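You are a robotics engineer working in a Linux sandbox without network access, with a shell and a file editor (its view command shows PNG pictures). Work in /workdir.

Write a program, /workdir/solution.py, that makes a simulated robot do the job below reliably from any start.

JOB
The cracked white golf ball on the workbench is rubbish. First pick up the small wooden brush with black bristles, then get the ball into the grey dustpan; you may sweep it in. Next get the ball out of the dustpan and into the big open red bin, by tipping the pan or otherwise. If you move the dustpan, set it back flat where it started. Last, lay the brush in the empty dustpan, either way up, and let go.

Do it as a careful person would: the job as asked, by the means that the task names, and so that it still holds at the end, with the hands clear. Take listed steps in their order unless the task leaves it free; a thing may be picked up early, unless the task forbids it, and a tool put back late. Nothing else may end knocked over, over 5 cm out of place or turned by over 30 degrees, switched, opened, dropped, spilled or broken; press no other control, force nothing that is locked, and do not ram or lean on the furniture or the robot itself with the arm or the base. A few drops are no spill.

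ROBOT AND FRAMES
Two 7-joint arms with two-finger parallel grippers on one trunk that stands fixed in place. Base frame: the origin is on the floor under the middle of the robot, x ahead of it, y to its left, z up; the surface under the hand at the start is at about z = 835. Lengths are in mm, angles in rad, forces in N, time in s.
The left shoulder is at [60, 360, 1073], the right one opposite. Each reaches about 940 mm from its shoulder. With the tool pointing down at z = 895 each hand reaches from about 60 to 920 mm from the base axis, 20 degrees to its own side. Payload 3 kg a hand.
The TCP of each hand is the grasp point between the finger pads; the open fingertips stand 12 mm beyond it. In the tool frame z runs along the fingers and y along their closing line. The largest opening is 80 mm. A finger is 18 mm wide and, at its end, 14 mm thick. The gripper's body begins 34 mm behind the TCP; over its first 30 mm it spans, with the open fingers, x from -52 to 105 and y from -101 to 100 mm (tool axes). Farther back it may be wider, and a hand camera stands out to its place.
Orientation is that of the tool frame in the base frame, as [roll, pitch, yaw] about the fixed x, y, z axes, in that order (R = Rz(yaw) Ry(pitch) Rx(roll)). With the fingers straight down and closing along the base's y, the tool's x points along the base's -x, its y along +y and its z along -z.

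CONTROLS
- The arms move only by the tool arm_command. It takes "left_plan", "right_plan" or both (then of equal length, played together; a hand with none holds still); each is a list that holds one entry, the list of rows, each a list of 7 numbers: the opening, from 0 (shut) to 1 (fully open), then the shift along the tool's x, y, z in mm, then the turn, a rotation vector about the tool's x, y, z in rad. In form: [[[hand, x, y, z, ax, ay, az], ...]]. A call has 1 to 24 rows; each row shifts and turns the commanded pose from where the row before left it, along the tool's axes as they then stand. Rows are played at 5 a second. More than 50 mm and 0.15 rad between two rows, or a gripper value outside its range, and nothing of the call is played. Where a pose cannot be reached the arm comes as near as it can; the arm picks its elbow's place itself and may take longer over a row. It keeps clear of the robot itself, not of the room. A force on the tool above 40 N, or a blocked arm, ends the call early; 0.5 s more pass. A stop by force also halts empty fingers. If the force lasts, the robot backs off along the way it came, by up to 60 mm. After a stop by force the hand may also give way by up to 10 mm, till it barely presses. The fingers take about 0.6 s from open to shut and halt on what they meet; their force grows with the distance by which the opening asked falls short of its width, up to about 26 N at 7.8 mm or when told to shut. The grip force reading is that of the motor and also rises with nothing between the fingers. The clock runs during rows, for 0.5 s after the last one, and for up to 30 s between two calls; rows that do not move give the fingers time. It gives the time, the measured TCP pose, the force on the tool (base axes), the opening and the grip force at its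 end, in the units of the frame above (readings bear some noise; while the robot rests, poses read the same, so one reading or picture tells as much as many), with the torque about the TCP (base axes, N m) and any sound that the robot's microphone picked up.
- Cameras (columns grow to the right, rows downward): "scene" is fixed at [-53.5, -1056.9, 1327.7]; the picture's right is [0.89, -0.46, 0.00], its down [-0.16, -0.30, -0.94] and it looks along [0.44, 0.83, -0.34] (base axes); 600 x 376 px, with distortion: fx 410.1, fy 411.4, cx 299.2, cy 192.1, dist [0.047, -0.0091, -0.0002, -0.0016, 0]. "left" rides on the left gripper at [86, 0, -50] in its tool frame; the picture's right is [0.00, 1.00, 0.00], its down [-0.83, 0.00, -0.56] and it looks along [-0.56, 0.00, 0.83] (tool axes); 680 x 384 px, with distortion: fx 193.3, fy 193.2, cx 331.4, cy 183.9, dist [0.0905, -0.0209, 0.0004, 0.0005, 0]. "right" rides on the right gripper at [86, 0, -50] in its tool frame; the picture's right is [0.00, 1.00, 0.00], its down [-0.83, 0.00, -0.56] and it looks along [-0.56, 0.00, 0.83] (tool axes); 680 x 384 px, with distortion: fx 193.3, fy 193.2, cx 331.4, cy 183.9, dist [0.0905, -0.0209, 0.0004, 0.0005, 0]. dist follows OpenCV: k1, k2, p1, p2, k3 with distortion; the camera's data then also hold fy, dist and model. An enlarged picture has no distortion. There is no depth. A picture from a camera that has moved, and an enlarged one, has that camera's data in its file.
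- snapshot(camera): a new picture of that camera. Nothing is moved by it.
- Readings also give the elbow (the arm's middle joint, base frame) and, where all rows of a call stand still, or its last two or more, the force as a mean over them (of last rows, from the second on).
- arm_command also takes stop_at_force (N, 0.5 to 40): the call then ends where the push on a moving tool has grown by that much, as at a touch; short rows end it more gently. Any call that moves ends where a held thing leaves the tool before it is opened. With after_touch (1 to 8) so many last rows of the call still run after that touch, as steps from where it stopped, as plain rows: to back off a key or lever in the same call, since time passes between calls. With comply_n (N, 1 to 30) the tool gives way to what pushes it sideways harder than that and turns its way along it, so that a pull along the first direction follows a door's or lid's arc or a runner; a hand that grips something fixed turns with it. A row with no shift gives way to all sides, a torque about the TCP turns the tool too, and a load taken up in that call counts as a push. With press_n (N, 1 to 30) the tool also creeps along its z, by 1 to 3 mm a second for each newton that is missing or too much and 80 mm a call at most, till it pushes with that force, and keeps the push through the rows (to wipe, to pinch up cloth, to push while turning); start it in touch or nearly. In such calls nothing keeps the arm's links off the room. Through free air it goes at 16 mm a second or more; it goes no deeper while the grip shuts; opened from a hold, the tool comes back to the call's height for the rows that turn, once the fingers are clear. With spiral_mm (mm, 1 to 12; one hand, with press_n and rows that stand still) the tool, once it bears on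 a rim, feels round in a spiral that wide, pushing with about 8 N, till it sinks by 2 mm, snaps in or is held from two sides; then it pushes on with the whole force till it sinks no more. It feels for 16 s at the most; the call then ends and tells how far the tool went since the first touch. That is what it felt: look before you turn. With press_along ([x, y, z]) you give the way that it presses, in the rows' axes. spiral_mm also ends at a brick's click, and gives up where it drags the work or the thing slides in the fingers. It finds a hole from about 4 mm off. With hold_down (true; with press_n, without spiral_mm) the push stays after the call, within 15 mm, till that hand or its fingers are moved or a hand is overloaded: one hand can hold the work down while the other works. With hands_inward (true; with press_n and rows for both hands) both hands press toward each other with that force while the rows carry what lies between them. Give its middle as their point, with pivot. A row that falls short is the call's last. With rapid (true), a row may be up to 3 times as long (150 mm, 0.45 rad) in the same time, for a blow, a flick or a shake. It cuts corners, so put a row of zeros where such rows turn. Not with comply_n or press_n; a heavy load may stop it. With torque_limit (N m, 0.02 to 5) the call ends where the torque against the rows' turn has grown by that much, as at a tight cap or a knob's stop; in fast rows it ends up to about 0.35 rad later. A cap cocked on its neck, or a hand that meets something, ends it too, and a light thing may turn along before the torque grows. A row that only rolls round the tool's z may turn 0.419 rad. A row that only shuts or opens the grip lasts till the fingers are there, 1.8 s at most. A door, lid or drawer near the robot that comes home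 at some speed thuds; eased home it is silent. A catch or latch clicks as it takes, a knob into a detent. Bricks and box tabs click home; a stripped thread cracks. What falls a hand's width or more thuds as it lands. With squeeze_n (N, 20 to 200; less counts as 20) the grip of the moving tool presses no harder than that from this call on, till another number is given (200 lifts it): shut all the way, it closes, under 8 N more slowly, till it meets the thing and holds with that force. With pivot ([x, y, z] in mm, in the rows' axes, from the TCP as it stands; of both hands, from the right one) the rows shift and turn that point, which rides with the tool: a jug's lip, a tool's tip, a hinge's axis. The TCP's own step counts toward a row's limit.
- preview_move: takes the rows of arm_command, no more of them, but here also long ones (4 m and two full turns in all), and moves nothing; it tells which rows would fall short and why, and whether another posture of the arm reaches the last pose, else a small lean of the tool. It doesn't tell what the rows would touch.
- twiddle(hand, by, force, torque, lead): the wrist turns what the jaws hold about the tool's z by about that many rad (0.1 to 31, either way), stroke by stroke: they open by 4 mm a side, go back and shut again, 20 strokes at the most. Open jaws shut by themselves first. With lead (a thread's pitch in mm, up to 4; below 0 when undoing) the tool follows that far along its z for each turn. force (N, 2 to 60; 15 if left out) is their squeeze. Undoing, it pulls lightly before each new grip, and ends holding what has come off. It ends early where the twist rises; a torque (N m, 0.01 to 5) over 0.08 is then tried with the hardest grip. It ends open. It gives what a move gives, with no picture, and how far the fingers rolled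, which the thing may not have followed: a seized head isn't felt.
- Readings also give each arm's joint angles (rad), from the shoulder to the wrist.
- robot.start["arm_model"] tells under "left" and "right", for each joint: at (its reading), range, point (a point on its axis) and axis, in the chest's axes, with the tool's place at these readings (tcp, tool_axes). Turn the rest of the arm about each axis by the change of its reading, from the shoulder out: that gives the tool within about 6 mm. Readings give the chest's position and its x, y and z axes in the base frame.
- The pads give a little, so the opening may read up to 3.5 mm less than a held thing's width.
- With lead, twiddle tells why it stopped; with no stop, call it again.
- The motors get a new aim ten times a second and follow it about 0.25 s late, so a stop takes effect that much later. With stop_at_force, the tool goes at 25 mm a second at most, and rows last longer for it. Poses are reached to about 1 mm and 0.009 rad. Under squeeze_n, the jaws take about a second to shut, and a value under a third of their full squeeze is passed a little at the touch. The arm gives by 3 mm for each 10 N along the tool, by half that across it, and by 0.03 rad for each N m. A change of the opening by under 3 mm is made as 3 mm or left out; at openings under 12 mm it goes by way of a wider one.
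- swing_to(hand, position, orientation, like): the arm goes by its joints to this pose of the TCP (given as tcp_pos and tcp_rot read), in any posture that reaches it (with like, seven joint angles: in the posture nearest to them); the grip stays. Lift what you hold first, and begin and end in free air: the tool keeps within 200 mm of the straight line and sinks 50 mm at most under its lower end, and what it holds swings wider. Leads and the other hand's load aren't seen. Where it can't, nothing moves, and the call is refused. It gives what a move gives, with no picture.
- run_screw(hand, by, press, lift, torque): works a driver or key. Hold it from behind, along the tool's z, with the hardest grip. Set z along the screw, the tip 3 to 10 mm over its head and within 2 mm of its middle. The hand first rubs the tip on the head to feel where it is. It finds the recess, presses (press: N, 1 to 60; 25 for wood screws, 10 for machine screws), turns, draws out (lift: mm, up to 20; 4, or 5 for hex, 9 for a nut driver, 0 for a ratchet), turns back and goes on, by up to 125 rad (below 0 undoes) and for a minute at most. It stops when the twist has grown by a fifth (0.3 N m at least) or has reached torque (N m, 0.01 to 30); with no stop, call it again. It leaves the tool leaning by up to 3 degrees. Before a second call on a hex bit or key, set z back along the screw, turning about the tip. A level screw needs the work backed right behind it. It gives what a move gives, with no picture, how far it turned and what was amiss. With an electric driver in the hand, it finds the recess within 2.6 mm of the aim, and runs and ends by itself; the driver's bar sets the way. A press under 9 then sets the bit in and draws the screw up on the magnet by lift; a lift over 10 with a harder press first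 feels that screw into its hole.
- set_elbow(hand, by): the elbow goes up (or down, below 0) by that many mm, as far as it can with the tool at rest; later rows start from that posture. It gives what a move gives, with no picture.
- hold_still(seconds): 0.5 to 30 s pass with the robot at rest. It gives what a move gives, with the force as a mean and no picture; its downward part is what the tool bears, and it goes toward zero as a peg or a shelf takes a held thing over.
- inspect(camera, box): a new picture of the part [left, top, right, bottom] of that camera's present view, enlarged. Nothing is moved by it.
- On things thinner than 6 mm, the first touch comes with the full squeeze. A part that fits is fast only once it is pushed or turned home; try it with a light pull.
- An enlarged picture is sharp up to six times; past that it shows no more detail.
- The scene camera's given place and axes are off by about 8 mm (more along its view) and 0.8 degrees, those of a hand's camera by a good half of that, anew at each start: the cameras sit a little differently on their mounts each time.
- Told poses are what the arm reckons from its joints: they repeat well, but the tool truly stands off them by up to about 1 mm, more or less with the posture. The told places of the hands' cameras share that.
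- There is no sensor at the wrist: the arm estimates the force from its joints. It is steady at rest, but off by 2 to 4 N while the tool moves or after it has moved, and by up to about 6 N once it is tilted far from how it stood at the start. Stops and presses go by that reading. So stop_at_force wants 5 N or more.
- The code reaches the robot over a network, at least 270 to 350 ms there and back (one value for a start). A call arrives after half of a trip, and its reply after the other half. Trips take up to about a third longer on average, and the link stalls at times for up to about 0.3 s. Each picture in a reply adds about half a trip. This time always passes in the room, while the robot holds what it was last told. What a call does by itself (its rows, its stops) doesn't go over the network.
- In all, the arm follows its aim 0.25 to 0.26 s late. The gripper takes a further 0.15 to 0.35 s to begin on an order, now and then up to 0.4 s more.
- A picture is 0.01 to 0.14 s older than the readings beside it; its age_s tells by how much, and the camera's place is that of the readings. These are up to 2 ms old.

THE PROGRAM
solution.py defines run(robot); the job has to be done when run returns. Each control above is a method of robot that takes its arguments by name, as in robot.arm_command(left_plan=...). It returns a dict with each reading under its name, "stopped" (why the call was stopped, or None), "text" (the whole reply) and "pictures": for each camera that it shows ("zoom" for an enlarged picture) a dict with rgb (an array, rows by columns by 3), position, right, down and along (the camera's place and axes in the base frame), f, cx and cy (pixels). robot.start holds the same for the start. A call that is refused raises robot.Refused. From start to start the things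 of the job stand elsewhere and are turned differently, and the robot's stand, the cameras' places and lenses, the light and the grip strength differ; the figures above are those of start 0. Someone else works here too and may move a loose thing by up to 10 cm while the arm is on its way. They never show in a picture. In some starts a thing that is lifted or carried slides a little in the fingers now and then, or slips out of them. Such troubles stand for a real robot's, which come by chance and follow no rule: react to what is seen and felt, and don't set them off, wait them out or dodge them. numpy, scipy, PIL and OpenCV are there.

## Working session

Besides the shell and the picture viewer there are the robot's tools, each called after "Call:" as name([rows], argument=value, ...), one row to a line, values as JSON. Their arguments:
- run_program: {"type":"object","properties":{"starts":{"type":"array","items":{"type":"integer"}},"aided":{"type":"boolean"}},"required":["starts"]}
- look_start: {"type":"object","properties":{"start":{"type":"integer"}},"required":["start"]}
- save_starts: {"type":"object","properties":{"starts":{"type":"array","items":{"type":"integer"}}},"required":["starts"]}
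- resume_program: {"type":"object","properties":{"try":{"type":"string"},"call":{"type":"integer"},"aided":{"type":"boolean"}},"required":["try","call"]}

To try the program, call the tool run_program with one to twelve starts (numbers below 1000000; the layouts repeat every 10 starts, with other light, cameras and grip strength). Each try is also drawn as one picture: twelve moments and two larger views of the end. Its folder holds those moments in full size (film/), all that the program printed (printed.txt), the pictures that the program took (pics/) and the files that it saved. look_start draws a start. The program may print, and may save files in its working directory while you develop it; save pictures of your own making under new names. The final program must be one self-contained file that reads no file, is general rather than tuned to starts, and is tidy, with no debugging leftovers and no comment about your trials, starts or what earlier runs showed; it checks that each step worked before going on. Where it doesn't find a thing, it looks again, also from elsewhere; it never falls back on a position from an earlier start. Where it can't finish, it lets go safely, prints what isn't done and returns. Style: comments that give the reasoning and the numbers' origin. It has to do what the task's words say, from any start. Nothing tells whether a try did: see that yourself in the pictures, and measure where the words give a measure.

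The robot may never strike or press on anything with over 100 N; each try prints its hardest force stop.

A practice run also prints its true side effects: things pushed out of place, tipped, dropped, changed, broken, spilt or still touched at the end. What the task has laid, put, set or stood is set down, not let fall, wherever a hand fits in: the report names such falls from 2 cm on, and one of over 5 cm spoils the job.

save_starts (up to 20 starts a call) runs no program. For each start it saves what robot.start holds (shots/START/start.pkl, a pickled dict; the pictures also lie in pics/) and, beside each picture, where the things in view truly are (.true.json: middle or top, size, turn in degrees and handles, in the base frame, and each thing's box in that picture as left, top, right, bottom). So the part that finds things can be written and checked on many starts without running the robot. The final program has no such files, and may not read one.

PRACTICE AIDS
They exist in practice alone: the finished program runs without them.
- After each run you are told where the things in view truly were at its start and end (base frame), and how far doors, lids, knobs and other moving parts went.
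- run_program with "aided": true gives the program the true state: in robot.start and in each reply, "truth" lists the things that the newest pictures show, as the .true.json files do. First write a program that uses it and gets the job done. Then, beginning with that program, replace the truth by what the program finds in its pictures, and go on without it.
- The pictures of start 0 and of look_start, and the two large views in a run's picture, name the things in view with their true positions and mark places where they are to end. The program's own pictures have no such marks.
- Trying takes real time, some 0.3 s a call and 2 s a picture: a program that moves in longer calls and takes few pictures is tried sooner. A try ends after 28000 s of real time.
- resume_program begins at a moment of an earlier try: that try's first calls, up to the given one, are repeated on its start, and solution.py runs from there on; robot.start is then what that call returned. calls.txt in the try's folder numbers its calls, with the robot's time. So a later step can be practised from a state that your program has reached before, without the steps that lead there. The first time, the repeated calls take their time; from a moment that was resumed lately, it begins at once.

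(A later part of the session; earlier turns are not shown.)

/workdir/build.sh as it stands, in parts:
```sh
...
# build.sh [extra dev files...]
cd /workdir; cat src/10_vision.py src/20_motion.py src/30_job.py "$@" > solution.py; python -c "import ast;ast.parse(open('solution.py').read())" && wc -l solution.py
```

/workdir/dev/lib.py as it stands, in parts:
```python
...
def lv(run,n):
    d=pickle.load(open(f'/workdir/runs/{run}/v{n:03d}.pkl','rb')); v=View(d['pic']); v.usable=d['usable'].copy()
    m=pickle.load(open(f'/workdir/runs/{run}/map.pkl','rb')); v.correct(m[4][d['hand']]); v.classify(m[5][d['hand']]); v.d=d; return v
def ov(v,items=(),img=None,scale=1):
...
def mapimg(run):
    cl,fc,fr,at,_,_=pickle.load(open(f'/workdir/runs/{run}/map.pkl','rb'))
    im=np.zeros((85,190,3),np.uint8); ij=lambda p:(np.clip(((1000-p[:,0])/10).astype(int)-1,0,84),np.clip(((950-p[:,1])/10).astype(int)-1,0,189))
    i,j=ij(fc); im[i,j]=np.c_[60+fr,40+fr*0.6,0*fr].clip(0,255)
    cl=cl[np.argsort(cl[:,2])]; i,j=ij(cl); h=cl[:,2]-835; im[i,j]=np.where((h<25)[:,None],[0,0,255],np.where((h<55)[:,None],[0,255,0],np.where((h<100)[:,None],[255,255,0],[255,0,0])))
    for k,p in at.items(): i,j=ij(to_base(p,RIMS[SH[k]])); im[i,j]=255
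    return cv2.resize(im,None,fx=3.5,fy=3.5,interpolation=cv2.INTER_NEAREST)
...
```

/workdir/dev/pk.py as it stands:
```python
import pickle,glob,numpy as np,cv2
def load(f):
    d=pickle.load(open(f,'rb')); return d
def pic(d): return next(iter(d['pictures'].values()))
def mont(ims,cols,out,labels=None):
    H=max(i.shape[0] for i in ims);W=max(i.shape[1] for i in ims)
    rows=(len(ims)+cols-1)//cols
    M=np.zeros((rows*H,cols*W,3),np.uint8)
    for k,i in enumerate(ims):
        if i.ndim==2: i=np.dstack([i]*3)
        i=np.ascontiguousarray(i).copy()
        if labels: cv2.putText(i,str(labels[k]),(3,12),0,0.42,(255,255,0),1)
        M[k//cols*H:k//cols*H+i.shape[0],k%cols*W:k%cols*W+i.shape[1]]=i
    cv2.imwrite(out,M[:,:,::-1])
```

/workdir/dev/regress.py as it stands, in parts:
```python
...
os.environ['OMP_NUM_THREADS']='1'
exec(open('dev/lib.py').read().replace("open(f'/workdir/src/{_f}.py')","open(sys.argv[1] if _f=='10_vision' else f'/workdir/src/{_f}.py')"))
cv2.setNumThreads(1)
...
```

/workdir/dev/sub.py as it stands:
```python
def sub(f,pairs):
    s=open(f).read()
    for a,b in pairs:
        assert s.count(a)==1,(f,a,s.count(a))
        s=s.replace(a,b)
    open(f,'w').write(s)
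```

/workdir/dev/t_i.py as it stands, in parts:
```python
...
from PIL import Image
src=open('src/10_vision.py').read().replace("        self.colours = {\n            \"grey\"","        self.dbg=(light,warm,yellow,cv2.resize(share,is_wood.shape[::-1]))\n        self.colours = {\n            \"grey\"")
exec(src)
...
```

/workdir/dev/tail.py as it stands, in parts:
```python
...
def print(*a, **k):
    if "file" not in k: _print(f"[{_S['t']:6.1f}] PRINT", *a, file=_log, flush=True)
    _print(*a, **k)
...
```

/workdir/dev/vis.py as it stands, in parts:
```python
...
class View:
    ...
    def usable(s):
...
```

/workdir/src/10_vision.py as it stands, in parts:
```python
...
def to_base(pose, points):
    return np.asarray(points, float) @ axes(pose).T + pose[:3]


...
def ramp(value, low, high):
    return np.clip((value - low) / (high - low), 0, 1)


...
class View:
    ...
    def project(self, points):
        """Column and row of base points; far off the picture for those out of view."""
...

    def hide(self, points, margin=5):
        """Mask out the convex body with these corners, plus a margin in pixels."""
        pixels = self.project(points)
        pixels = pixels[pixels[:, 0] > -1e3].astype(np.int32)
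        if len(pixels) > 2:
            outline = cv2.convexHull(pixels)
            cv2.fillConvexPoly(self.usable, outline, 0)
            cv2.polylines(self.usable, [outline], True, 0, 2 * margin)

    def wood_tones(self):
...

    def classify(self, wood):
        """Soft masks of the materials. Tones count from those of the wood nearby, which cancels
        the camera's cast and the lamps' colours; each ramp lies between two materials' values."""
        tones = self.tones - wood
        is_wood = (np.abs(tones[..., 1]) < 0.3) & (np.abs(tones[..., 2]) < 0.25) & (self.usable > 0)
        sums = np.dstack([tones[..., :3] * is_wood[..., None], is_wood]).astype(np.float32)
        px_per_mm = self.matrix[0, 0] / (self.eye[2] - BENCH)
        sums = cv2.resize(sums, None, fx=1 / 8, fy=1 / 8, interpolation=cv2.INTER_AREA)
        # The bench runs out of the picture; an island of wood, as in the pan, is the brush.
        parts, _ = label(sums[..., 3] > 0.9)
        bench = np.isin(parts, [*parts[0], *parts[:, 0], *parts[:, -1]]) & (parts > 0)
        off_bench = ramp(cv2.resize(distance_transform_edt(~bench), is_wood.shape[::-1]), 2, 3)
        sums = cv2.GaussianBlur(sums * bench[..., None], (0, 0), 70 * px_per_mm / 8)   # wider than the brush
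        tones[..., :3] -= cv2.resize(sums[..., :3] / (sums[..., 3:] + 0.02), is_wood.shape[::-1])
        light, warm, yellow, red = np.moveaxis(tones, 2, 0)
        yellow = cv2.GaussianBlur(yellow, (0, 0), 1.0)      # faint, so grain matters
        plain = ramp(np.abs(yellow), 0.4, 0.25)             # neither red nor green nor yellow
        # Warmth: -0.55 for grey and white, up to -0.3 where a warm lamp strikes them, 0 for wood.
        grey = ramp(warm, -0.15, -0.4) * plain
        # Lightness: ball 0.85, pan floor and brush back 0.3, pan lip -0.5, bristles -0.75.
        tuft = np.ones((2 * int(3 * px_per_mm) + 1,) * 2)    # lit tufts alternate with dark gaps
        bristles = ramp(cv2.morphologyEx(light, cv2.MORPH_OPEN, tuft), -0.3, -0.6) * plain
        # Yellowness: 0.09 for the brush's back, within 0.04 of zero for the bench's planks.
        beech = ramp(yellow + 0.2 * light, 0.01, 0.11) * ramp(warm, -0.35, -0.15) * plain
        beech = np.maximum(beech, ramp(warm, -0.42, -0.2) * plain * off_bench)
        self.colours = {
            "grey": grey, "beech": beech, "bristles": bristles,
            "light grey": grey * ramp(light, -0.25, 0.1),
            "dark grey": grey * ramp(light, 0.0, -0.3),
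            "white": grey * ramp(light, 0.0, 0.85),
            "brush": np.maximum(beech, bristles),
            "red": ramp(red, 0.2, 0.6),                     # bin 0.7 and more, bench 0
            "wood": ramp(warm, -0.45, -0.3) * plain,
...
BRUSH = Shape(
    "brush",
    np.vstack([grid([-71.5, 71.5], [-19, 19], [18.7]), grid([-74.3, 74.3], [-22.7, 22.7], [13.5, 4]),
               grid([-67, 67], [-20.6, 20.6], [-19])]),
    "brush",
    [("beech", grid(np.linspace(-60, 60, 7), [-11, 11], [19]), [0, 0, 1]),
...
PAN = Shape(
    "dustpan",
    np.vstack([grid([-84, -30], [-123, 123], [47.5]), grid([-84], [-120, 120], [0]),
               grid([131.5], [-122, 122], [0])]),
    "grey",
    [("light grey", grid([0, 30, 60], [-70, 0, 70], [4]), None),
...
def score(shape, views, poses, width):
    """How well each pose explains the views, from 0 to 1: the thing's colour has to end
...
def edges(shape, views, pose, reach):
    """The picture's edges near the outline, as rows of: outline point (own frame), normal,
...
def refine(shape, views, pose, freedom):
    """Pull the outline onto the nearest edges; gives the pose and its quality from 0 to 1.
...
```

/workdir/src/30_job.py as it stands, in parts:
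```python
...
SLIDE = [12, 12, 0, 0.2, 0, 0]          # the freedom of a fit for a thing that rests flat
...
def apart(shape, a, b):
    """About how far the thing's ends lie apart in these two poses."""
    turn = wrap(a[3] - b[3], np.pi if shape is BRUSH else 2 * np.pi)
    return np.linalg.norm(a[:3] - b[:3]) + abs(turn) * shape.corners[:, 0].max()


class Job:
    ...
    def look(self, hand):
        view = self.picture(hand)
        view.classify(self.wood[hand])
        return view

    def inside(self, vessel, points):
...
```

View /workdir/v/g.png

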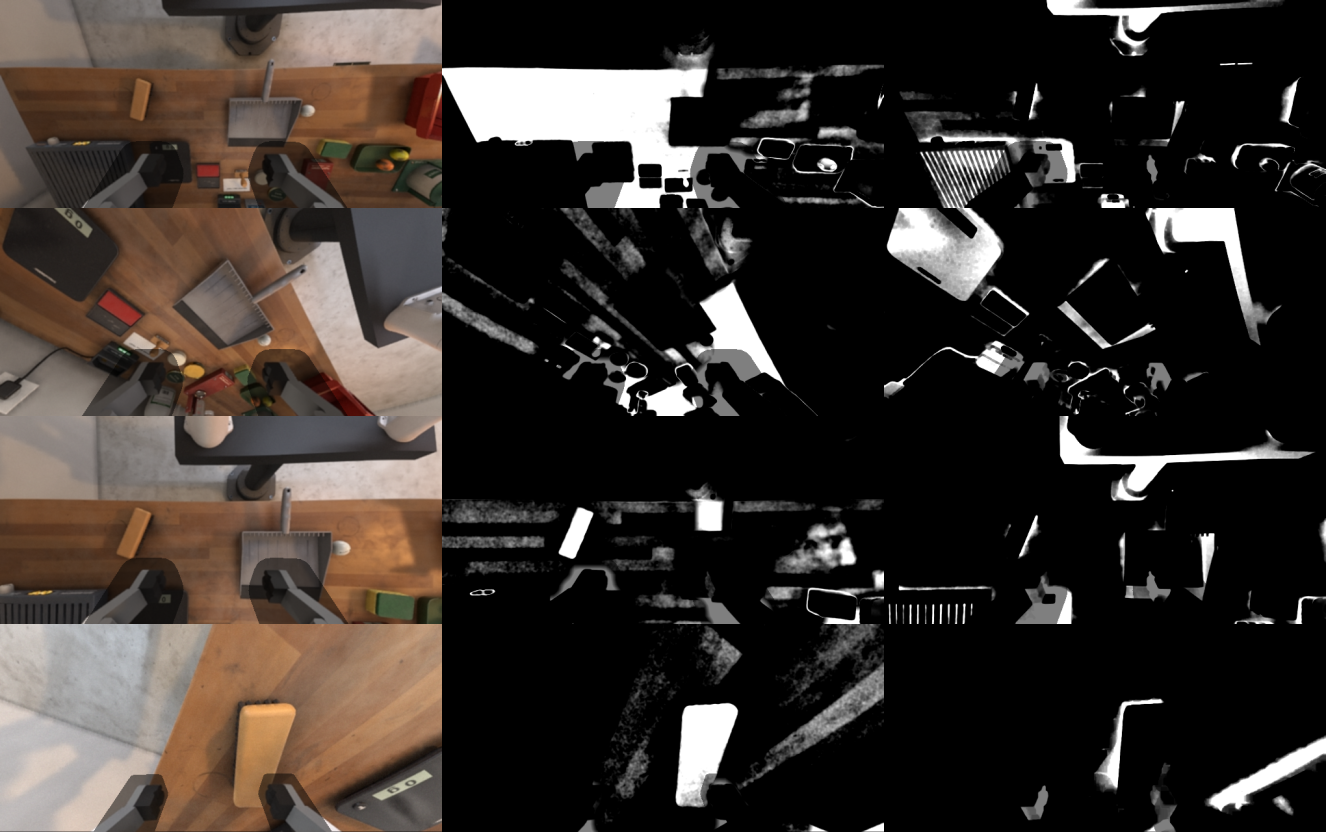

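```bash
cd /workdir && cat dev/sub.py && python - <<'E'
import sys; sys.path.insert(0,'dev')
from sub import sub
sub('src/10_vision.py',[
('''    def hide(self, points, margin=5):
        """Mask out the convex body with these corners, plus a margin in pixels."""
        pixels = self.project(points)
        pixels = pixels[pixels[:, 0] > -1e3].astype(np.int32)
        if len(pixels) > 2:
            outline = cv2.convexHull(pixels)
            cv2.fillConvexPoly(self.usable, outline, 0)
            cv2.polylines(self.usable, [outline], True, 0, 2 * margin)
''','''    def covered_by(self, points, margin=1):
        """Mask of the convex body with these corners, plus a margin in pixels."""
        mask, pixels = np.zeros_like(self.usable), self.project(points)
        pixels = pixels[pixels[:, 0] > -1e3].astype(np.int32)
        if len(pixels) > 2:
            outline = cv2.convexHull(pixels)
            cv2.fillConvexPoly(mask, outline, 1)
            cv2.polylines(mask, [outline], True, 1, 2 * margin)
        return mask > 0

    def hide(self, points, margin=5):
        self.usable[self.covered_by(points, margin)] = 0
'''),
('''    def classify(self, wood):
        """Soft masks of the materials. Tones count from those of the wood nearby, which cancels
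        the camera's cast and the lamps' colours; each ramp lies between two materials' values."""
        tones = self.tones - wood
        is_wood = (np.abs(tones[..., 1]) < 0.3) & (np.abs(tones[..., 2]) < 0.25) & (self.usable > 0)
''','''    def classify(self, wood, in_pan=False):
        """Soft masks of the materials. Tones count from those of the bench nearby, which cancels
        the camera's cast and the lamps' colours; each ramp lies between two materials' values.
        Wood within the mask `in_pan` is not the bench but the brush."""
        tones = self.tones - wood
        is_wood = (np.abs(tones[..., 1]) < 0.3) & (np.abs(tones[..., 2]) < 0.25) & (self.usable > in_pan)
'''),
('''        # The bench runs out of the picture; an island of wood, as in the pan, is the brush.
        parts, _ = label(sums[..., 3] > 0.9)
        bench = np.isin(parts, [*parts[0], *parts[:, 0], *parts[:, -1]]) & (parts > 0)
        off_bench = ramp(cv2.resize(distance_transform_edt(~bench), is_wood.shape[::-1]), 2, 3)
        sums = cv2.GaussianBlur(sums * bench[..., None], (0, 0), 70 * px_per_mm / 8)   # wider than the brush
''','''        sums = cv2.GaussianBlur(sums, (0, 0), 70 * px_per_mm / 8)       # wider than the brush
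'''),
('* plain * off_bench)','* plain * in_pan)'),
])
sub('src/30_job.py',[
('''        view.classify(self.wood[hand])
        return view
''','''        in_pan = PAN in self.at and view.covered_by(to_base(self.at[PAN], PAN.points))
        view.classify(self.wood[hand], in_pan)
        return view
''')])
sub('dev/lib.py',[("v.classify(m[5][d['hand']]);","v.classify(m[5][d['hand']], 'dustpan' in d['at'] and v.covered_by(to_base(d['at']['dustpan'],PAN.points)));")])
E
python dev/regress.py src/10_vision.py /tmp/r_new.pkl
```

```text
def sub(f,pairs):
    s=open(f).read()
    for a,b in pairs:
        assert s.count(a)==1,(f,a,s.count(a))
        s=s.replace(a,b)
    open(f,'w').write(s)
ball hover                       n= 25 q min 0.75 p10 0.78 med 0.85  err med 1.2 max 1.7
ball in bin hover                n= 25 q min 0.44 p10 0.50 med 0.66  err med 1.3 max 2.5
ball in bin multi                n=  1 q min 0.45 p10 0.45 med 0.45  err med 1.4 max 1.4
ball in dustpan hover            n= 50 q min 0.68 p10 0.69 med 0.73  err med 1.2 max 3.1
ball in dustpan near             n= 50 q min 0.43 p10 0.55 med 0.68  err med 1.2 max 3.2
ball near                        n= 50 q min 0.56 p10 0.68 med 0.74  err med 1.2 max 2.7
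ball survey                      n= 28 q min 0.51 p10 0.60 med 0.72  err med 1.2 max 2.4
bin loaded                       n= 26 q min 0.55 p10 0.60 med 0.67  err med 2.6 max 5.0
bin survey                       n= 28 q min 0.75 p10 0.81 med 0.85  err med 1.1 max 2.6
brush hover                      n= 53 q min 0.60 p10 0.74 med 0.82  err med 1.6 max 3.0
brush in dustpan hover           n= 44 q min 0.61 p10 0.73 med 0.94  err med 1.1 max 2.0
brush in dustpan near            n= 24 q min 0.77 p10 0.79 med 0.89  err med 1.4 max 2.0
brush multi                      n=  1 q min 0.65 p10 0.65 med 0.65  err med 2.0 max 2.0
brush near                       n=108 q min 0.40 p10 0.62 med 0.80  err med 1.6 max 8.1
brush survey                     n= 28 q min 0.69 p10 0.71 med 0.81  err med 1.3 max 2.5
brushside in dustpan hover       n=  8 q min 0.80 p10 0.80 med 0.83  err med 2.0 max 2.6
brushside in dustpan multi       n=  6 q min 0.69 p10 0.71 med 0.75  err med 1.7 max 1.8
brushside in dustpan near        n=  4 q min 0.66 p10 0.66 med 0.67  err med 2.3 max 2.4
brushside in dustpan survey      n=  1 q min 0.90 p10 0.90 med 0.90  err med 1.5 max 1.5
brushside multi                  n=  4 q min 0.54 p10 0.54 med 0.63  err med 1.1 max 1.4
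brushside near                   n=  8 q min 0.64 p10 0.64 med 0.69  err med 1.7 max 3.7
dustpan loaded                   n= 62 q min 0.31 p10 0.62 med 0.88  err med 1.3 max 6.8
dustpan survey                   n= 28 q min 0.71 p10 0.75 med 0.89  err med 1.1 max 2.7
```

```bash
cd /workdir && cat > dev/t_k.py <<'E'
exec(open('dev/lib.py').read())
from PIL import Image
r=pickle.load(open('/tmp/r_new.pkl','rb')); o=pickle.load(open('/tmp/r_b.pkl','rb'))
worst=sorted([(round(v[0],2),round(o[k][0],2),k) for k,v in r.items() if k[4]==' in dustpan hover' and k[1]=='brush'])[:8]
print(*worst,sep='\n')
w2=sorted([(round(v[0],2),round(o[k][0],2),k) for k,v in r.items() if k[4]==' loaded' and k[1]=='dustpan'])[:8]
print(*w2,sep='\n')
cases=[(w[2][0],w[2][2]) for w in (worst[0],worst[2],worst[4],w2[0])]
rows=[]
for run,n in cases:
    v=lv(run,n)
    rows.append(np.hstack([cv2.resize(im[:320],None,fx=.65,fy=.65,interpolation=cv2.INTER_AREA) for im in (ov(v),ov(v,(),v.colours['beech']),ov(v,(),v.colours['bristles']))]))
Image.fromarray(np.vstack(rows)).save('v/g.png')
E
python dev/t_k.py
```

```text
(np.float64(0.61), np.float64(0.9), ('012_start30', 'brush', 18, 18, ' in dustpan hover'))
(np.float64(0.62), np.float64(0.81), ('012_start30', 'brush', 17, 17, ' in dustpan hover'))
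(np.float64(0.62), np.float64(0.9), ('012_start30', 'brush', 26, 26, ' in dustpan hover'))
(np.float64(0.64), np.float64(0.9), ('012_start30', 'brush', 25, 25, ' in dustpan hover'))
(np.float64(0.72), np.float64(0.91), ('012_start30', 'brush', 41, 41, ' in dustpan hover'))
(np.float64(0.73), np.float64(0.83), ('012_start36', 'brush', 36, 36, ' in dustpan hover'))
(np.float64(0.76), np.float64(0.83), ('012_start30', 'brush', 33, 33, ' in dustpan hover'))
(np.float64(0.77), np.float64(0.85), ('008_start4', 'brush', 25, 25, ' in dustpan hover'))
(np.float64(0.31), np.float64(0.31), ('010_start25', 'dustpan', 23, 23, ' loaded'))
(np.float64(0.41), np.float64(0.41), ('008_start5', 'dustpan', 23, 23, ' loaded'))
(np.float64(0.44), np.float64(0.44), ('009_start15', 'dustpan', 29, 29, ' loaded'))
(np.float64(0.58), np.float64(0.58), ('010_start29', 'dustpan', 41, 41, ' loaded'))
(np.float64(0.58), np.float64(0.58), ('012_start39', 'dustpan', 49, 49, ' loaded'))
(np.float64(0.6), np.float64(0.6), ('010_start22', 'dustpan', 26, 26, ' loaded'))
(np.float64(0.61), np.float64(0.62), ('012_start39', 'dustpan', 59, 59, ' loaded'))
(np.float64(0.62), np.float64(0.54), ('010_start20', 'dustpan', 42, 42, ' loaded'))
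```

View /workdir/v/g.png

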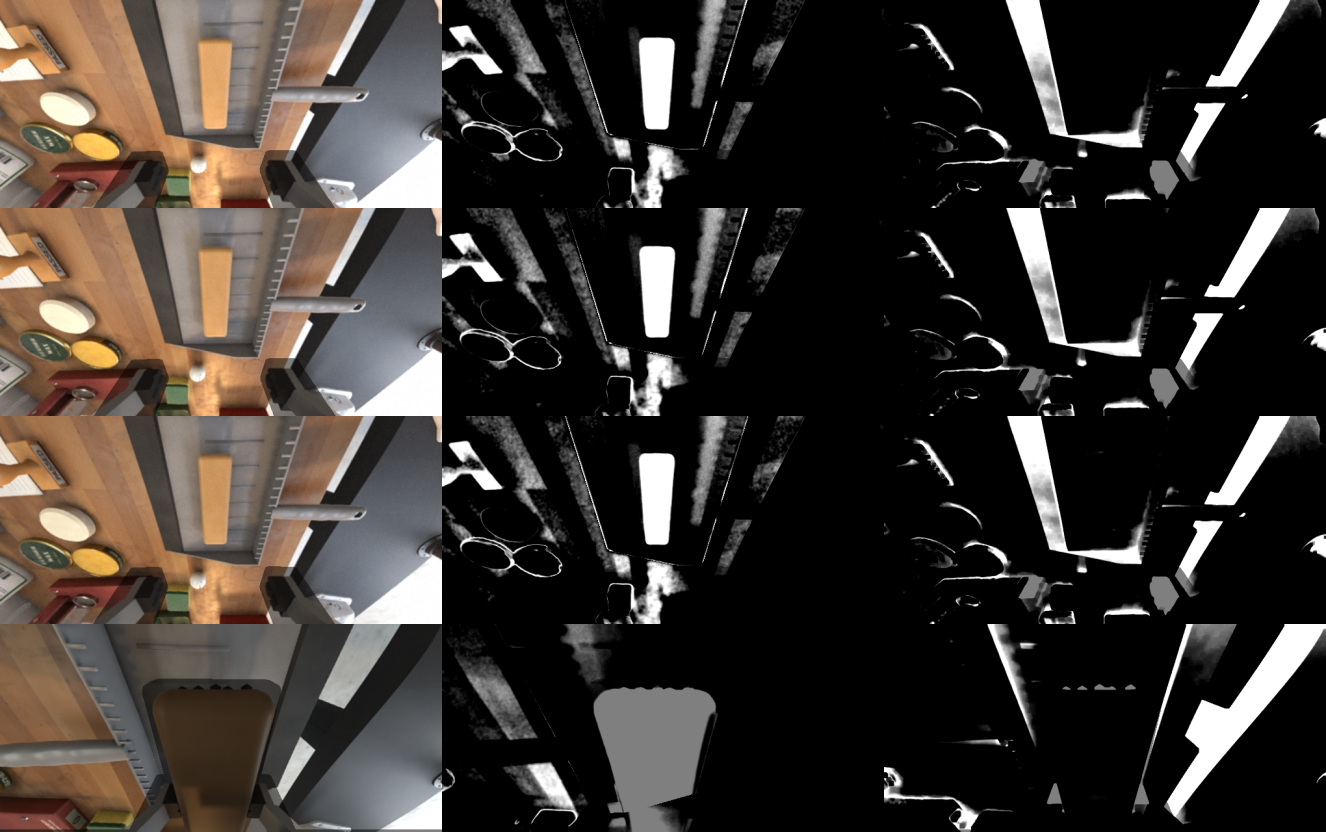

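```bash
cd /workdir && cat > dev/t_l.py <<'E'
exec(open('dev/lib.py').read())
from PIL import Image
ims=[]
for run,n in [('012_start30',18),('012_start30',11),('012_start36',36)]:
    v=lv(run,n); T=v.d['T']['brush'].copy(); T[4]=0
    p,q=refine(BRUSH,[v],T,SLIDE); print(run,n,p-T,q,score(BRUSH,[v],p,2.7))
    f,s=edges(BRUSH,[v],p,3.6); print(s,len(f)); print(np.c_[f[:,:3],f[:,6:]].T)
    c=v.project(p[None,:3])[0].astype(int); x0=max(c[0]-70,0); y0=max(c[1]-100,0)
    ims.append(ov(v,[(BRUSH,p,(0,0,255))],scale=3)[y0*3:y0*3+600,x0*3:x0*3+420])
Image.fromarray(np.hstack(ims)).save('v/g.png')
E
python dev/t_l.py
```

```text
012_start30 18 [-0.  1.  0.  0.  0.  0.] 0.62084312186431 [0.9]
47 47
[[-69.9 -61.2 -52.4 -43.7 -35.  -26.2 -17.5  -8.7   0.    8.7  17.5  26.2  35.   43.7  52.4  61.2  69.9  72.9 -74.3 -74.3 -69.9 -61.2 -52.4 -43.7 -35.  -26.2 -17.5  -8.7   0.    8.7  17.5  26.2
   35.   43.7  52.4  61.2  69.9 -74.3 -74.3 -74.3 -74.3 -74.3  72.9  71.5  71.5  71.5  71.5]
 [-22.7 -22.7 -22.7 -22.7 -22.7 -22.7 -22.7 -22.7 -22.7 -22.7 -22.7 -22.7 -22.7 -22.7 -22.7 -22.7 -22.7 -20.9 -22.7  22.7  22.7  22.7  22.7  22.7  22.7  22.7  22.7  22.7  22.7  22.7  22.7  22.7
   22.7  22.7  22.7  22.7  22.7 -18.2  -9.1   0.    9.1  18.2  20.9 -14.2  -4.8   4.8  14.2]
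 [ 13.5  13.5  13.5  13.5  13.5  13.5  13.5  13.5  13.5  13.5  13.5  13.5  13.5  13.5  13.5  13.5  13.5  16.1   8.8   8.8  13.5  13.5  13.5  13.5  13.5  13.5  13.5  13.5  13.5  13.5  13.5  13.5
   13.5  13.5  13.5  13.5  13.5   4.    4.    4.    4.    4.   16.1  18.7  18.7  18.7  18.7]
 [  1.    1.7   1.8   2.    1.9   1.8   1.8   1.9   1.8   1.8   1.8   1.9   1.9   1.6   1.2   0.9  -0.1  -0.4  -1.5  -2.3   0.3   1.    0.8   0.7   0.7   0.8   0.9   1.    0.7   0.6   0.8   0.6
    0.8   0.5   0.6   0.5   0.1   0.5   0.8   0.9   0.6   0.   -0.1   1.6   1.9   2.    1.9]
 [  1.3   1.3   1.3   1.3   1.3   1.3   1.3   1.3   1.3   1.3   1.4   1.4   1.4   1.4   1.4   1.4   1.5   1.5   1.3   1.3   1.3   1.3   1.3   1.3   1.3   1.3   1.3   1.3   1.3   1.3   1.4   1.4
    1.4   1.4   1.4   1.4   1.5   1.3   1.3   1.3   1.3   1.3   1.5   1.4   1.4   1.4   1.4]]
012_start30 11 [4.6 0.2 0.  0.  0.  0. ] 0.41957102756094167 [0.4]
41 41
[[-62.5 -53.6 -44.7 -35.7 -26.8 -17.9  -8.9   0.    8.9  17.9  26.8  35.7  44.7  53.6  62.5 -67.  -67.  -67.  -67.  -67.   72.9  74.3  73.1  70.7  68.2 -74.3 -69.9 -61.2 -52.4 -43.7 -35.  -26.2
  -17.5  -8.7   0.  -73.1 -70.7 -68.2  71.5  71.5  71.5]
 [-20.6 -20.6 -20.6 -20.6 -20.6 -20.6 -20.6 -20.6 -20.6 -20.6 -20.6 -20.6 -20.6 -20.6 -20.6 -16.5  -8.2   0.    8.2  16.5 -20.9 -22.7 -22.4 -21.6 -21.   22.7  22.7  22.7  22.7  22.7  22.7  22.7
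   22.7  22.7  22.7  22.4  21.6  21.  -14.2  -4.8   4.8]
 [-19.  -19.  -19.  -19.  -19.  -19.  -19.  -19.  -19.  -19.  -19.  -19.  -19.  -19.  -19.  -19.  -19.  -19.  -19.  -19.   16.1   8.8   0.2  -7.5 -15.2   8.8  13.5  13.5  13.5  13.5  13.5  13.5
   13.5  13.5  13.5   0.2  -7.5 -15.2  18.7  18.7  18.7]
 [ -1.5  -0.3  -0.4  -0.6  -0.7  -0.6  -0.5  -0.4  -0.4  -0.5  -0.4  -0.4  -0.2  -0.3  -0.1  -0.4   0.1   0.3  -0.1   0.    0.7   3.1   3.    1.7   0.2  -2.6  -1.8  -1.4  -1.4  -1.4  -1.6  -1.7
   -1.7  -1.9  -1.9  -0.8   0.8   0.8  -0.4  -0.4   0.5]
 [  1.1   1.1   1.1   1.1   1.1   1.2   1.2   1.2   1.2   1.2   1.3   1.3   1.3   1.3   1.4   1.1   1.1   1.1   1.1   1.1   1.3   1.3   1.4   1.4   1.4   1.    1.    1.    1.1   1.1   1.1   1.1
    1.1   1.1   1.2   1.1   1.1   1.1   1.3   1.3   1.3]]
012_start36 36 [0.2 0.1 0.  0.  0.  0. ] 0.7486135967997586 [0.7]
47 47
[[-72.9 -69.9 -61.2 -52.4 -43.7 -35.  -26.2 -17.5  -8.7   0.    8.7  17.5  26.2  35.   43.7  52.4  61.2  69.9  74.3  74.3  74.3  74.3  74.3  74.3  74.3 -71.5 -71.5 -71.5 -71.5 -72.9 -69.9 -61.2
  -52.4 -43.7 -35.  -26.2 -17.5  -8.7   0.    8.7  17.5  26.2  35.   43.7  52.4  61.2  69.9]
 [-20.9 -22.7 -22.7 -22.7 -22.7 -22.7 -22.7 -22.7 -22.7 -22.7 -22.7 -22.7 -22.7 -22.7 -22.7 -22.7 -22.7 -22.7 -22.7 -18.2  -9.1   0.    9.1  18.2  22.7 -14.2  -4.8   4.8  14.2  20.9  22.7  22.7
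   22.7  22.7  22.7  22.7  22.7  22.7  22.7  22.7  22.7  22.7  22.7  22.7  22.7  22.7  22.7]
 [ 16.1  13.5  13.5  13.5  13.5  13.5  13.5  13.5  13.5  13.5  13.5  13.5  13.5  13.5  13.5  13.5  13.5  13.5   8.8   4.    4.    4.    4.    4.    8.8  18.7  18.7  18.7  18.7  16.1  13.5  13.5
   13.5  13.5  13.5  13.5  13.5  13.5  13.5  13.5  13.5  13.5  13.5  13.5  13.5  13.5  13.5]
 [  0.   -0.1  -0.2   0.3   2.6   2.5   1.9   1.6   1.2   1.    1.    0.8   1.1   1.2   1.3   1.3   1.5   0.6  -2.4   0.5   0.5   1.4   0.4  -0.1  -2.1   1.6   1.8   4.2   1.5  -0.4   0.    0.4
    0.2   0.1   0.6   1.1   1.1   1.1   1.1   1.1   1.1   1.2   1.    1.2   1.2   1.2   0.5]
 [  1.5   1.5   1.5   1.5   1.5   1.5   1.5   1.4   1.4   1.4   1.4   1.4   1.4   1.4   1.3   1.3   1.3   1.3   1.3   1.4   1.3   1.3   1.3   1.4   1.3   1.5   1.5   1.5   1.5   1.5   1.5   1.5
    1.5   1.5   1.5   1.5   1.4   1.4   1.4   1.4   1.4   1.4   1.4   1.3   1.3   1.3   1.3]]
```

View /workdir/v/g.png

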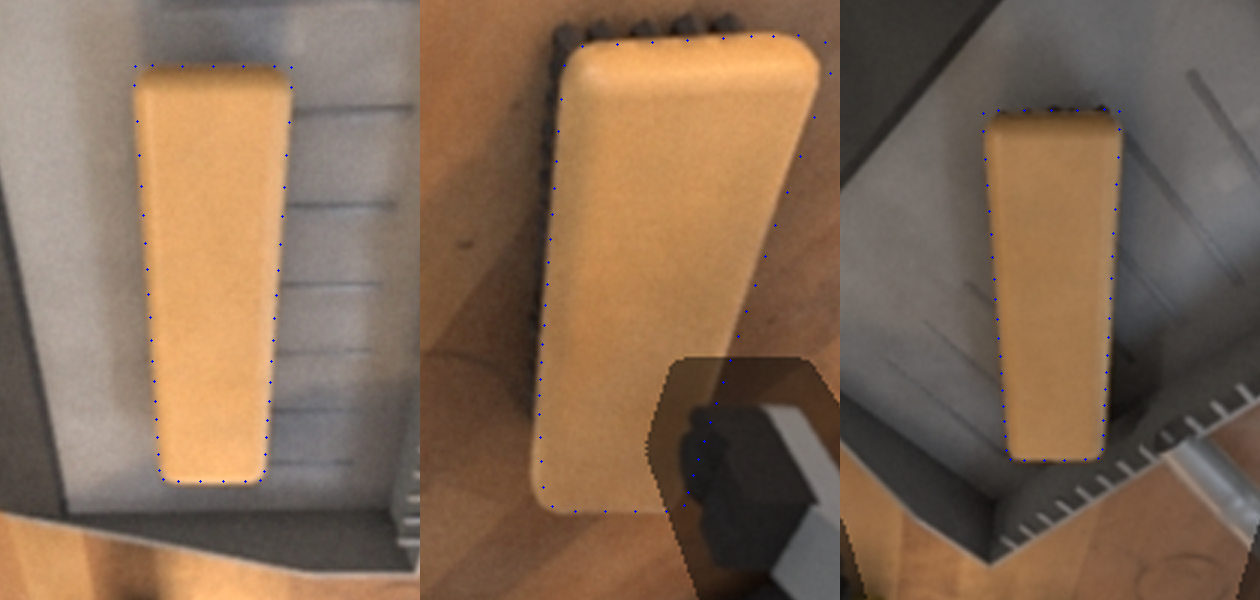

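```bash
cd /workdir && sed -i 's/ramp(warm, -0.42, -0.2) \* plain \* in_pan/ramp(warm, -0.38, -0.16) * plain * in_pan/' src/10_vision.py && python dev/regress.py src/10_vision.py /tmp/r_new.pkl | grep brush; for r in 012_start39; do grep -n -A12 "CHOOSE brush" runs/$r/dev.log | sed -n 1,5p; done; grep -n "PRINT" runs/012_start39/dev.log | head -30
```

```text
brush hover                      n= 53 q min 0.60 p10 0.74 med 0.82  err med 1.6 max 3.0
brush in dustpan hover           n= 44 q min 0.81 p10 0.92 med 0.95  err med 1.2 max 2.5
brush in dustpan near            n= 24 q min 0.82 p10 0.87 med 0.89  err med 1.5 max 2.1
brush multi                      n=  1 q min 0.65 p10 0.65 med 0.65  err med 2.0 max 2.0
brush near                       n=108 q min 0.40 p10 0.62 med 0.80  err med 1.6 max 8.1
brush survey                     n= 28 q min 0.69 p10 0.71 med 0.81  err med 1.3 max 2.5
brushside in dustpan hover       n=  8 q min 0.79 p10 0.79 med 0.81  err med 2.1 max 2.5
brushside in dustpan multi       n=  6 q min 0.60 p10 0.63 med 0.68  err med 1.4 max 1.7
brushside in dustpan near        n=  4 q min 0.66 p10 0.66 med 0.66  err med 2.1 max 2.4
brushside in dustpan survey      n=  1 q min 0.86 p10 0.86 med 0.86  err med 1.5 max 1.5
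brushside multi                  n=  4 q min 0.54 p10 0.54 med 0.63  err med 1.1 max 1.4
brushside near                   n=  8 q min 0.64 p10 0.64 med 0.69  err med 1.7 max 3.7
21:[  63.8] CHOOSE brush [ 442.4 -585.2  864.    21.6    0.     0. ] 80.0 room 100.0
22-[  67.2]   cmd right 4  [ 442.1 -585.   923.2] op 80.0 80.0 F [-0.8  0.   0.6] 
23-[  67.2] FIND brush v11-11 [ 443.  -585.1  854.    21.6    0.     0. ] q=0.71 err [-0.   0.9  0. ] -0.4 tilt 0.0 0.3s
24:[  67.2] CHOOSE brush [ 443.  -585.1  864.    21.6    0.     0. ] 80.0 room 100.0
25-[  70.0]   cmd right 2  [ 443.4 -585.6  924.4] op 80.0 80.0 F [ 0.3  0.4 -1.5] 
36:[  88.8] PRINT Trouble: the brush slipped out of the right hand
63:[ 131.7] PRINT round 0 ok [12.   3.9 23. ] tilt 0.0 pan [ 496.9 -119.5]
82:[ 165.5] PRINT Trouble: the brush slipped out of the right hand
110:[ 219.8] PRINT round 1 ok [ 9.7 -0.5 23. ] tilt 0.0 pan [ 496.9 -119.5]
129:[ 252.8] PRINT Trouble: the brush slipped out of the right hand
181:[ 367.5] PRINT Trouble: the brush does not lie in the dustpan
227:[ 514.2] PRINT Trouble: the brush does not lie in the dustpan
280:[ 643.9] PRINT Trouble: the brush does not lie in the dustpan
327:[ 769.3] PRINT Trouble: the brush does not lie in the dustpan
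372:[ 887.5] PRINT Trouble: the brush does not lie in the dustpan
450:[1135.0] PRINT Trouble: the brush does not lie in the dustpan
503:[1297.2] PRINT Trouble: the brush does not lie in the dustpan
548:[1417.0] PRINT Trouble: the brush does not lie in the dustpan
601:[1573.9] PRINT Trouble: the brush does not lie in the dustpan
650:[1707.3] PRINT Trouble: the brush does not lie in the dustpan
688:[1817.2] PRINT Trouble: the brush does not lie in the dustpan
689:[1817.2] PRINT round 2 FAILED [19.2  3.  27. ] tilt 85.0 pan [ 497.9 -116.5]
708:[1849.4] PRINT Trouble: the brush slipped out of the right hand
758:[1973.4] PRINT Trouble: the brush does not lie in the dustpan
811:[2101.8] PRINT Trouble: the brush does not lie in the dustpan
889:[2353.8] PRINT Trouble: the brush does not lie in the dustpan
942:[2500.7] PRINT Trouble: the brush does not lie in the dustpan
1045:[2841.6] PRINT Trouble: the brush does not lie in the dustpan
1098:[2987.7] PRINT Trouble: the brush does not lie in the dustpan
1151:[3130.2] PRINT Trouble: the brush does not lie in the dustpan
1197:[3265.8] PRINT Trouble: the brush does not lie in the dustpan
1250:[3388.1] PRINT Trouble: the brush does not lie in the dustpan
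1303:[3529.0] PRINT Trouble: the brush does not lie in the dustpan
1341:[3634.2] PRINT Trouble: the brush does not lie in the dustpan
1342:[3634.2] PRINT round 3 FAILED [19.2  3.  27. ] tilt 85.0 pan [ 497.9 -116.5]
```

```bash
cd /workdir && grep -n "PRINT" runs/012_start35/dev.log | head -12; n=$(grep -n "fell short" runs/012_start35/dev.log | head -1 | cut -d: -f1); sed -n "$((n-14)),$((n+14))p" runs/012_start35/dev.log | cut -c1-200; grep -n -i -m3 "short" runs/012_start35/calls.txt | cut -c1-400
```

```text
36:[  90.8] PRINT Trouble: the brush slipped out of the right hand
113:[ 368.7] PRINT Trouble: could not find the brush
190:[ 681.6] PRINT Trouble: could not find the brush
245:[ 924.4] PRINT Trouble: the right hand fell short of its goal
300:[1140.9] PRINT Trouble: the right hand fell short of its goal
355:[1360.6] PRINT Trouble: the right hand fell short of its goal
410:[1574.9] PRINT Trouble: the right hand fell short of its goal
465:[1789.6] PRINT Trouble: the right hand fell short of its goal
520:[2001.8] PRINT Trouble: the right hand fell short of its goal
575:[2216.1] PRINT Trouble: the right hand fell short of its goal
630:[2427.9] PRINT Trouble: the right hand fell short of its goal
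685:[2635.5] PRINT Trouble: the right hand fell short of its goal
[ 868.7]   cmd left 11  [ 498.8  349.7 1140.1] op 80.0 80.0 F [ 0.2  0.2 -0.6] 
[ 870.5]   cmd right 2  [ 430.5 -319.5 1230.6] op 80.0 80.0 F [-1.  -0.2  1.1] 
[ 874.5]   cmd right 12  [ 499.3 -250.3 1129.4] op 80.0 80.0 F [ 0.3 -0.3 -0.3] 
[ 877.4]   cmd right 8  [ 450.8 -140.2 1120.1] op 80.0 80.0 F [-0.5 -0.9  0.1] 
[ 881.7]   cmd right 14  [ 458.4 -420.4 1179.3] op 80.0 80.0 F [1.2 0.8 0.2] 
[ 885.4]   cmd right 11  [ 500.4 -349.4 1140.3] op 80.0 80.0 F [-1.   0.3 -0.5] 
[ 885.4] FIND brush v107-116 [654.6  -7.8 854.   90.7   0.    0. ] q=0.29 err [401.6 146.2 835. ] 50.7 tilt 180.0 5.3s
[ 885.4] FIND brush v107-116 [652.5 -33.5 856.   91.    0.  -84.8] q=0.32 err [399.5 120.5 837. ] 51.0 tilt 180.0 10.5s
[ 885.4] FIND brush v107-116 [642.3 -24.8 873.4  89.4   3.1  -8.7] q=0.31 err [389.3 129.2 854.4] 49.4 tilt 180.0 7.0s
[ 885.4] FIND brush v107-116 [653.8  -6.6 853.9  86.6   6.4 -65.6] q=0.35 err [400.8 147.4 834.9] 46.6 tilt 180.0 14.1s
[ 885.4] FIND brush v107-116 [640.7 -33.5 875.7  78.8  20.4 -91.1] q=0.33 err [387.7 120.5 856.7] 38.8 tilt 180.0 20.8s
[ 920.4]   cmd right 18  [ 656.5   -7.6 1118.6] op 80.0 80.0 F [0.9 0.2 0.1] 
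[ 920.4] FIND brush v117-117 [638.7 260.6 854.   96.7   0.    0. ] q=0.27 err [385.7 414.6 835. ] 56.7 tilt 180.0 0.5s
[ 924.4]   cmd right 11  [ 652.8   -7.5 1146.3] op 80.0 80.0 F [-0.1 -0.1 -0.6] 
[ 924.4] PRINT Trouble: the right hand fell short of its goal
[ 926.7]   cmd left 6  [ 450.4  300.1 1250.2] op 80.0 80.0 F [ 0.7 -0.4 -1.3] 
[ 930.2]   cmd right 13  [ 653.3   -6.6 1017.4] op 80.0 80.0 F [0.3 1.8 0.6] 
[ 930.2] FIND brush v118-118 [635.8 217.8 854.   94.3   0.    0. ] q=0.25 err [382.8 371.8 835. ] 54.3 tilt 180.0 0.5s
[ 934.6]   cmd right 11  [ 653.7   -6.7 1047.3] op 80.0 80.0 F [-0.9  0.4 -1. ] 
[ 938.9]   cmd right 14  [ 653.9   -7.1 1047.9] op 80.0 80.0 F [ 0.   0.6 -1.1] 
[ 938.9] FIND brush v118-120 [658.7   0.5 853.9  90.6   6.4 -65.6] q=0.15 err [405.7 154.5 834.9] 50.6 tilt 180.0 1.5s
[ 938.9] FIND brush v118-120 [634.  257.8 856.   92.9   0.   84.8] q=0.18 err [381.  411.8 837. ] 52.9 tilt 180.0 4.0s
[ 938.9] FIND brush v118-120 [637.9 228.8 886.1  97.3  24.8  -9.7] q=0.30 err [384.9 382.8 867.1] 57.3 tilt 180.0 2.8s
[ 938.9] FIND brush v118-120 [635.  273.7 841.3  92.3 -14.4  85.3] q=0.19 err [382.  427.7 822.3] 52.3 tilt 180.0 5.4s
[ 938.9] FIND brush v118-120 [634.  269.9 859.8  92.    2.1  81.5] q=0.28 err [381.  423.9 840.8] 52.0 tilt 180.0 7.7s
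[ 966.2]   cmd right 23  [ 450.6 -300.5 1248.8] op 80.0 80.0 F [-0.3 -0.2 -0.5] 
[ 967.4]   cmd left 2  [ 450.   300.2 1250.2] op 80.0 80.0 F [ 1.5 -0.4 -0.4] 
[ 971.4]   cmd left 12  [ 520.5  230.5 1149.7] op 80.0 80.0 F [-0.6  0.1 -0.4] 
[ 974.3]   cmd left 8  [ 469.2  119.2 1139.2] op 80.0 80.0 F [ 0.8  0.3 -0.6] 
```

```bash
cd /workdir && cat > dev/t_m.py <<'E'
exec(open('dev/lib.py').read())
from PIL import Image
ims=[]
for s in range(20,30):
    run=f'010_start{s}'; m=pickle.load(open(f'runs/{run}/map.pkl','rb')); at=m[3]; v=lv(run,0)
    p,q=refine(PAN,[v],at['dustpan'],SLIDE)
    edge=np.percentile(m[1][:,0],2)
    print(s,v.d['hand'],'pan',np.r_[at['dustpan'][:2],np.degrees(at['dustpan'][3])],'q %.2f apart %.1f'%(q,apart(PAN,p,at['dustpan'])),'edge',edge,m[1][:,0].min(),'brush',np.r_[at['brush'][:2],np.degrees(at['brush'][3])],'ball',at['ball'][:2],'bin',at['bin'][:2])
    ims.append(mapimg(run)[40:270])
Image.fromarray(np.vstack([np.hstack(ims[i:i+2]) for i in range(0,10,2)])).save('v/g.png')
E
python dev/t_m.py
```

```text
20 left pan [ 500.3 -180.4   -0. ] q 0.92 apart 4.1 edge 320.0 310.0 brush [ 366.  -611.4  118.7] ball [558.2  29.8] bin [405.7 378.8]
21 left pan [ 449.7 -231.4  360. ] q 0.94 apart 0.3 edge 270.0 260.0 brush [ 336.1 -625.6  145.9] ball [348.1  45.7] bin [411.9 349.8]
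22 left pan [ 499.1 -180.4   -0.1] q 0.93 apart 2.4 edge 330.0 320.0 brush [ 481.3 -534.3  104.6] ball [523.5  68.9] bin [396.8 372.6]
23 left pan [ 550.2 -179.    -0. ] q 0.92 apart 3.5 edge 370.0 370.0 brush [ 450.2 -581.1   34.6] ball [607.2  10.1] bin [498.8 430.7]
24 left pan [ 449.1 -181.6   -0. ] q 0.90 apart 0.9 edge 280.0 270.0 brush [ 384.6 -400.1  -13.2] ball [386.5   6.3] bin [352.3 424.9]
25 left pan [ 486.8 -134.6  184.6] q 0.82 apart 2.3 edge 370.0 370.0 brush [ 490.8 -386.8  -30.5] ball [424.2  74.4] bin [509.9 400.2]
26 left pan [ 524.3 -172.3  323.8] q 0.83 apart 0.9 edge 320.0 320.0 brush [ 460.5 -520.2  127.3] ball [480.8 117.1] bin [427.2 385.2]
27 left pan [ 498.7 -129.8   -0.1] q 0.93 apart 2.7 edge 320.0 320.0 brush [ 473.3 -347.5  120.3] ball [458.7 158.5] bin [460.1 450. ]
28 left pan [ 548.9 -128.7   -0. ] q 0.86 apart 1.1 edge 370.0 370.0 brush [ 471.6 -573.9  -22. ] ball [513.6  34.9] bin [463.6 496.5]
29 left pan [ 498.7 -119.    81.8] q 0.89 apart 5.1 edge 370.0 370.0 brush [ 444.8 -586.2   21.8] ball [383.  106.3] bin [496.  426.9]
```

View /workdir/v/g.png

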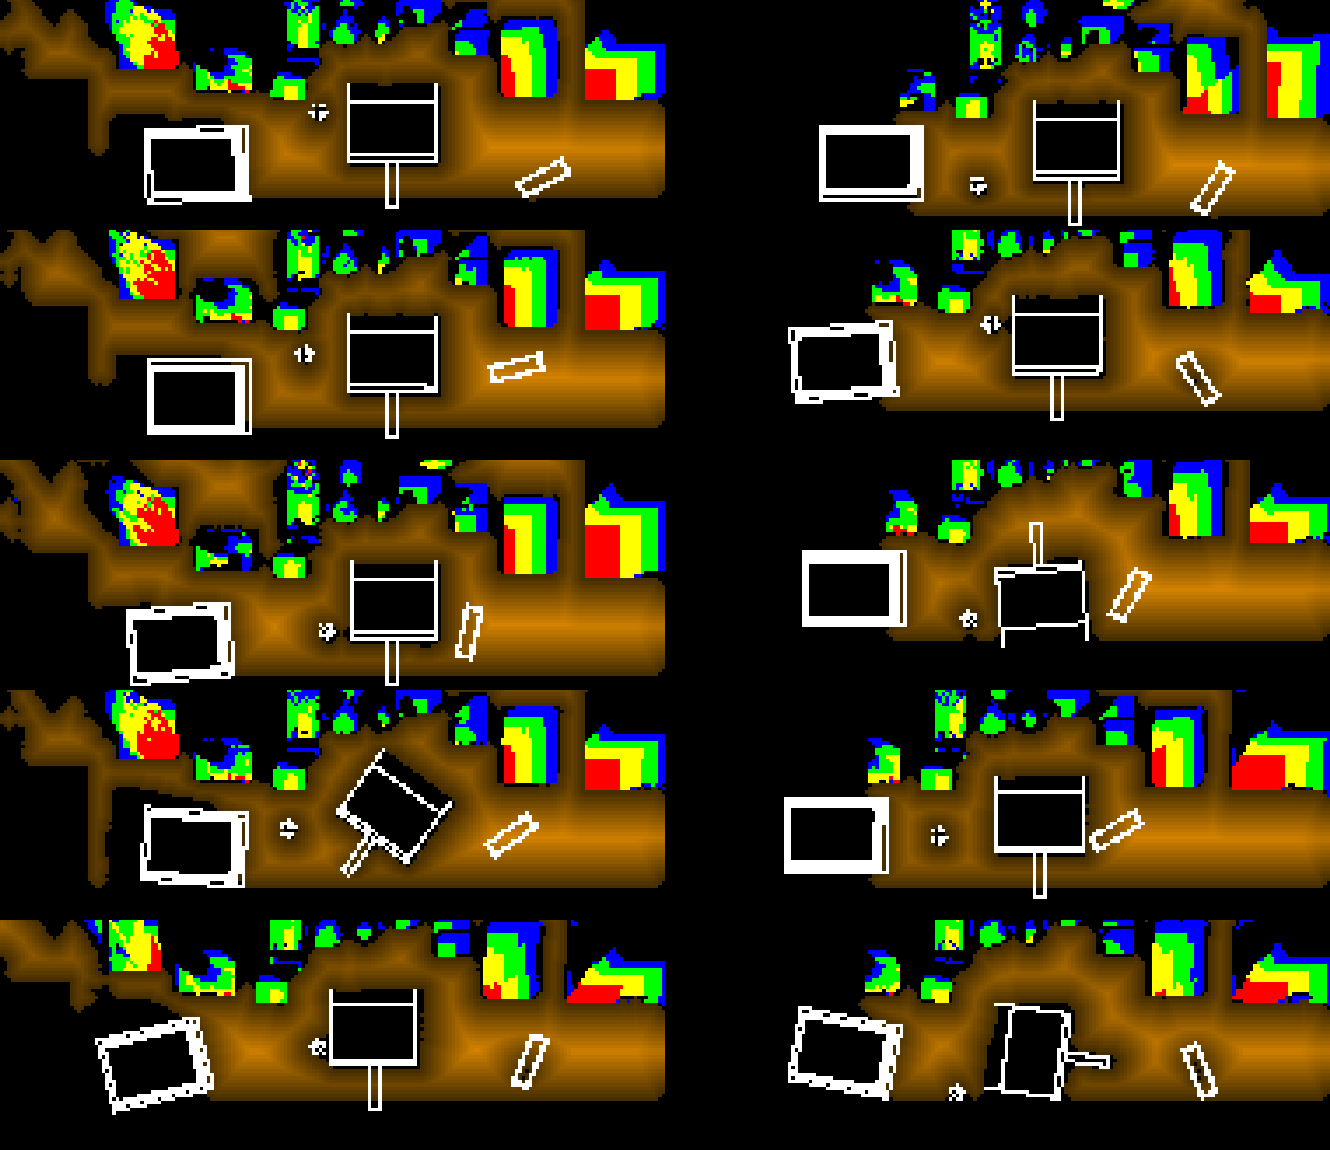

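```bash
cd /workdir && grep -c "fell short" runs/*/dev.log | grep -v ":0"; grep -h "preview" runs/0[01][0189]*/dev.log | cut -c10-120 | sort | uniq -c | sort -rn | head -8; n=$(grep -n "fell short" runs/012_start35/dev.log | tail -1 | cut -d: -f1); sed -n "$((n-8)),$((n+2))p" runs/012_start35/dev.log | cut -c1-200; cat runs/010_start2*/printed.txt | sort | uniq -c
```

```text
runs/012_start35/dev.log:33
[5301.2] PRINT Trouble: the right hand fell short of its goal
[5302.3]   cmd right 12  [ 647.    -8.4 1165.5] op 80.0 80.0 F [0.4 0.3 0.5] 
[5302.3] PRINT Trouble: the right hand fell short of its goal
[5303.3]   cmd right 12  [ 646.1   -9.3 1167.7] op 80.0 80.0 F [1.2 0.5 0.7] 
[5303.3] PRINT Trouble: the right hand fell short of its goal
[5304.4]   cmd right 12  [ 645.8   -9.5 1170.3] op 80.0 80.0 F [0.3 1.3 0.5] 
[5304.4] PRINT Trouble: the right hand fell short of its goal
[5305.5]   cmd right 11  [ 644.9  -10.4 1172. ] op 80.0 80.0 F [ 0.3 -0.1  0.8] 
[5305.5] PRINT Trouble: the right hand fell short of its goal
     10 The job is done.
     17 Trouble: the brush slipped out of the right hand
      1 Trouble: the fingers missed the brush
```

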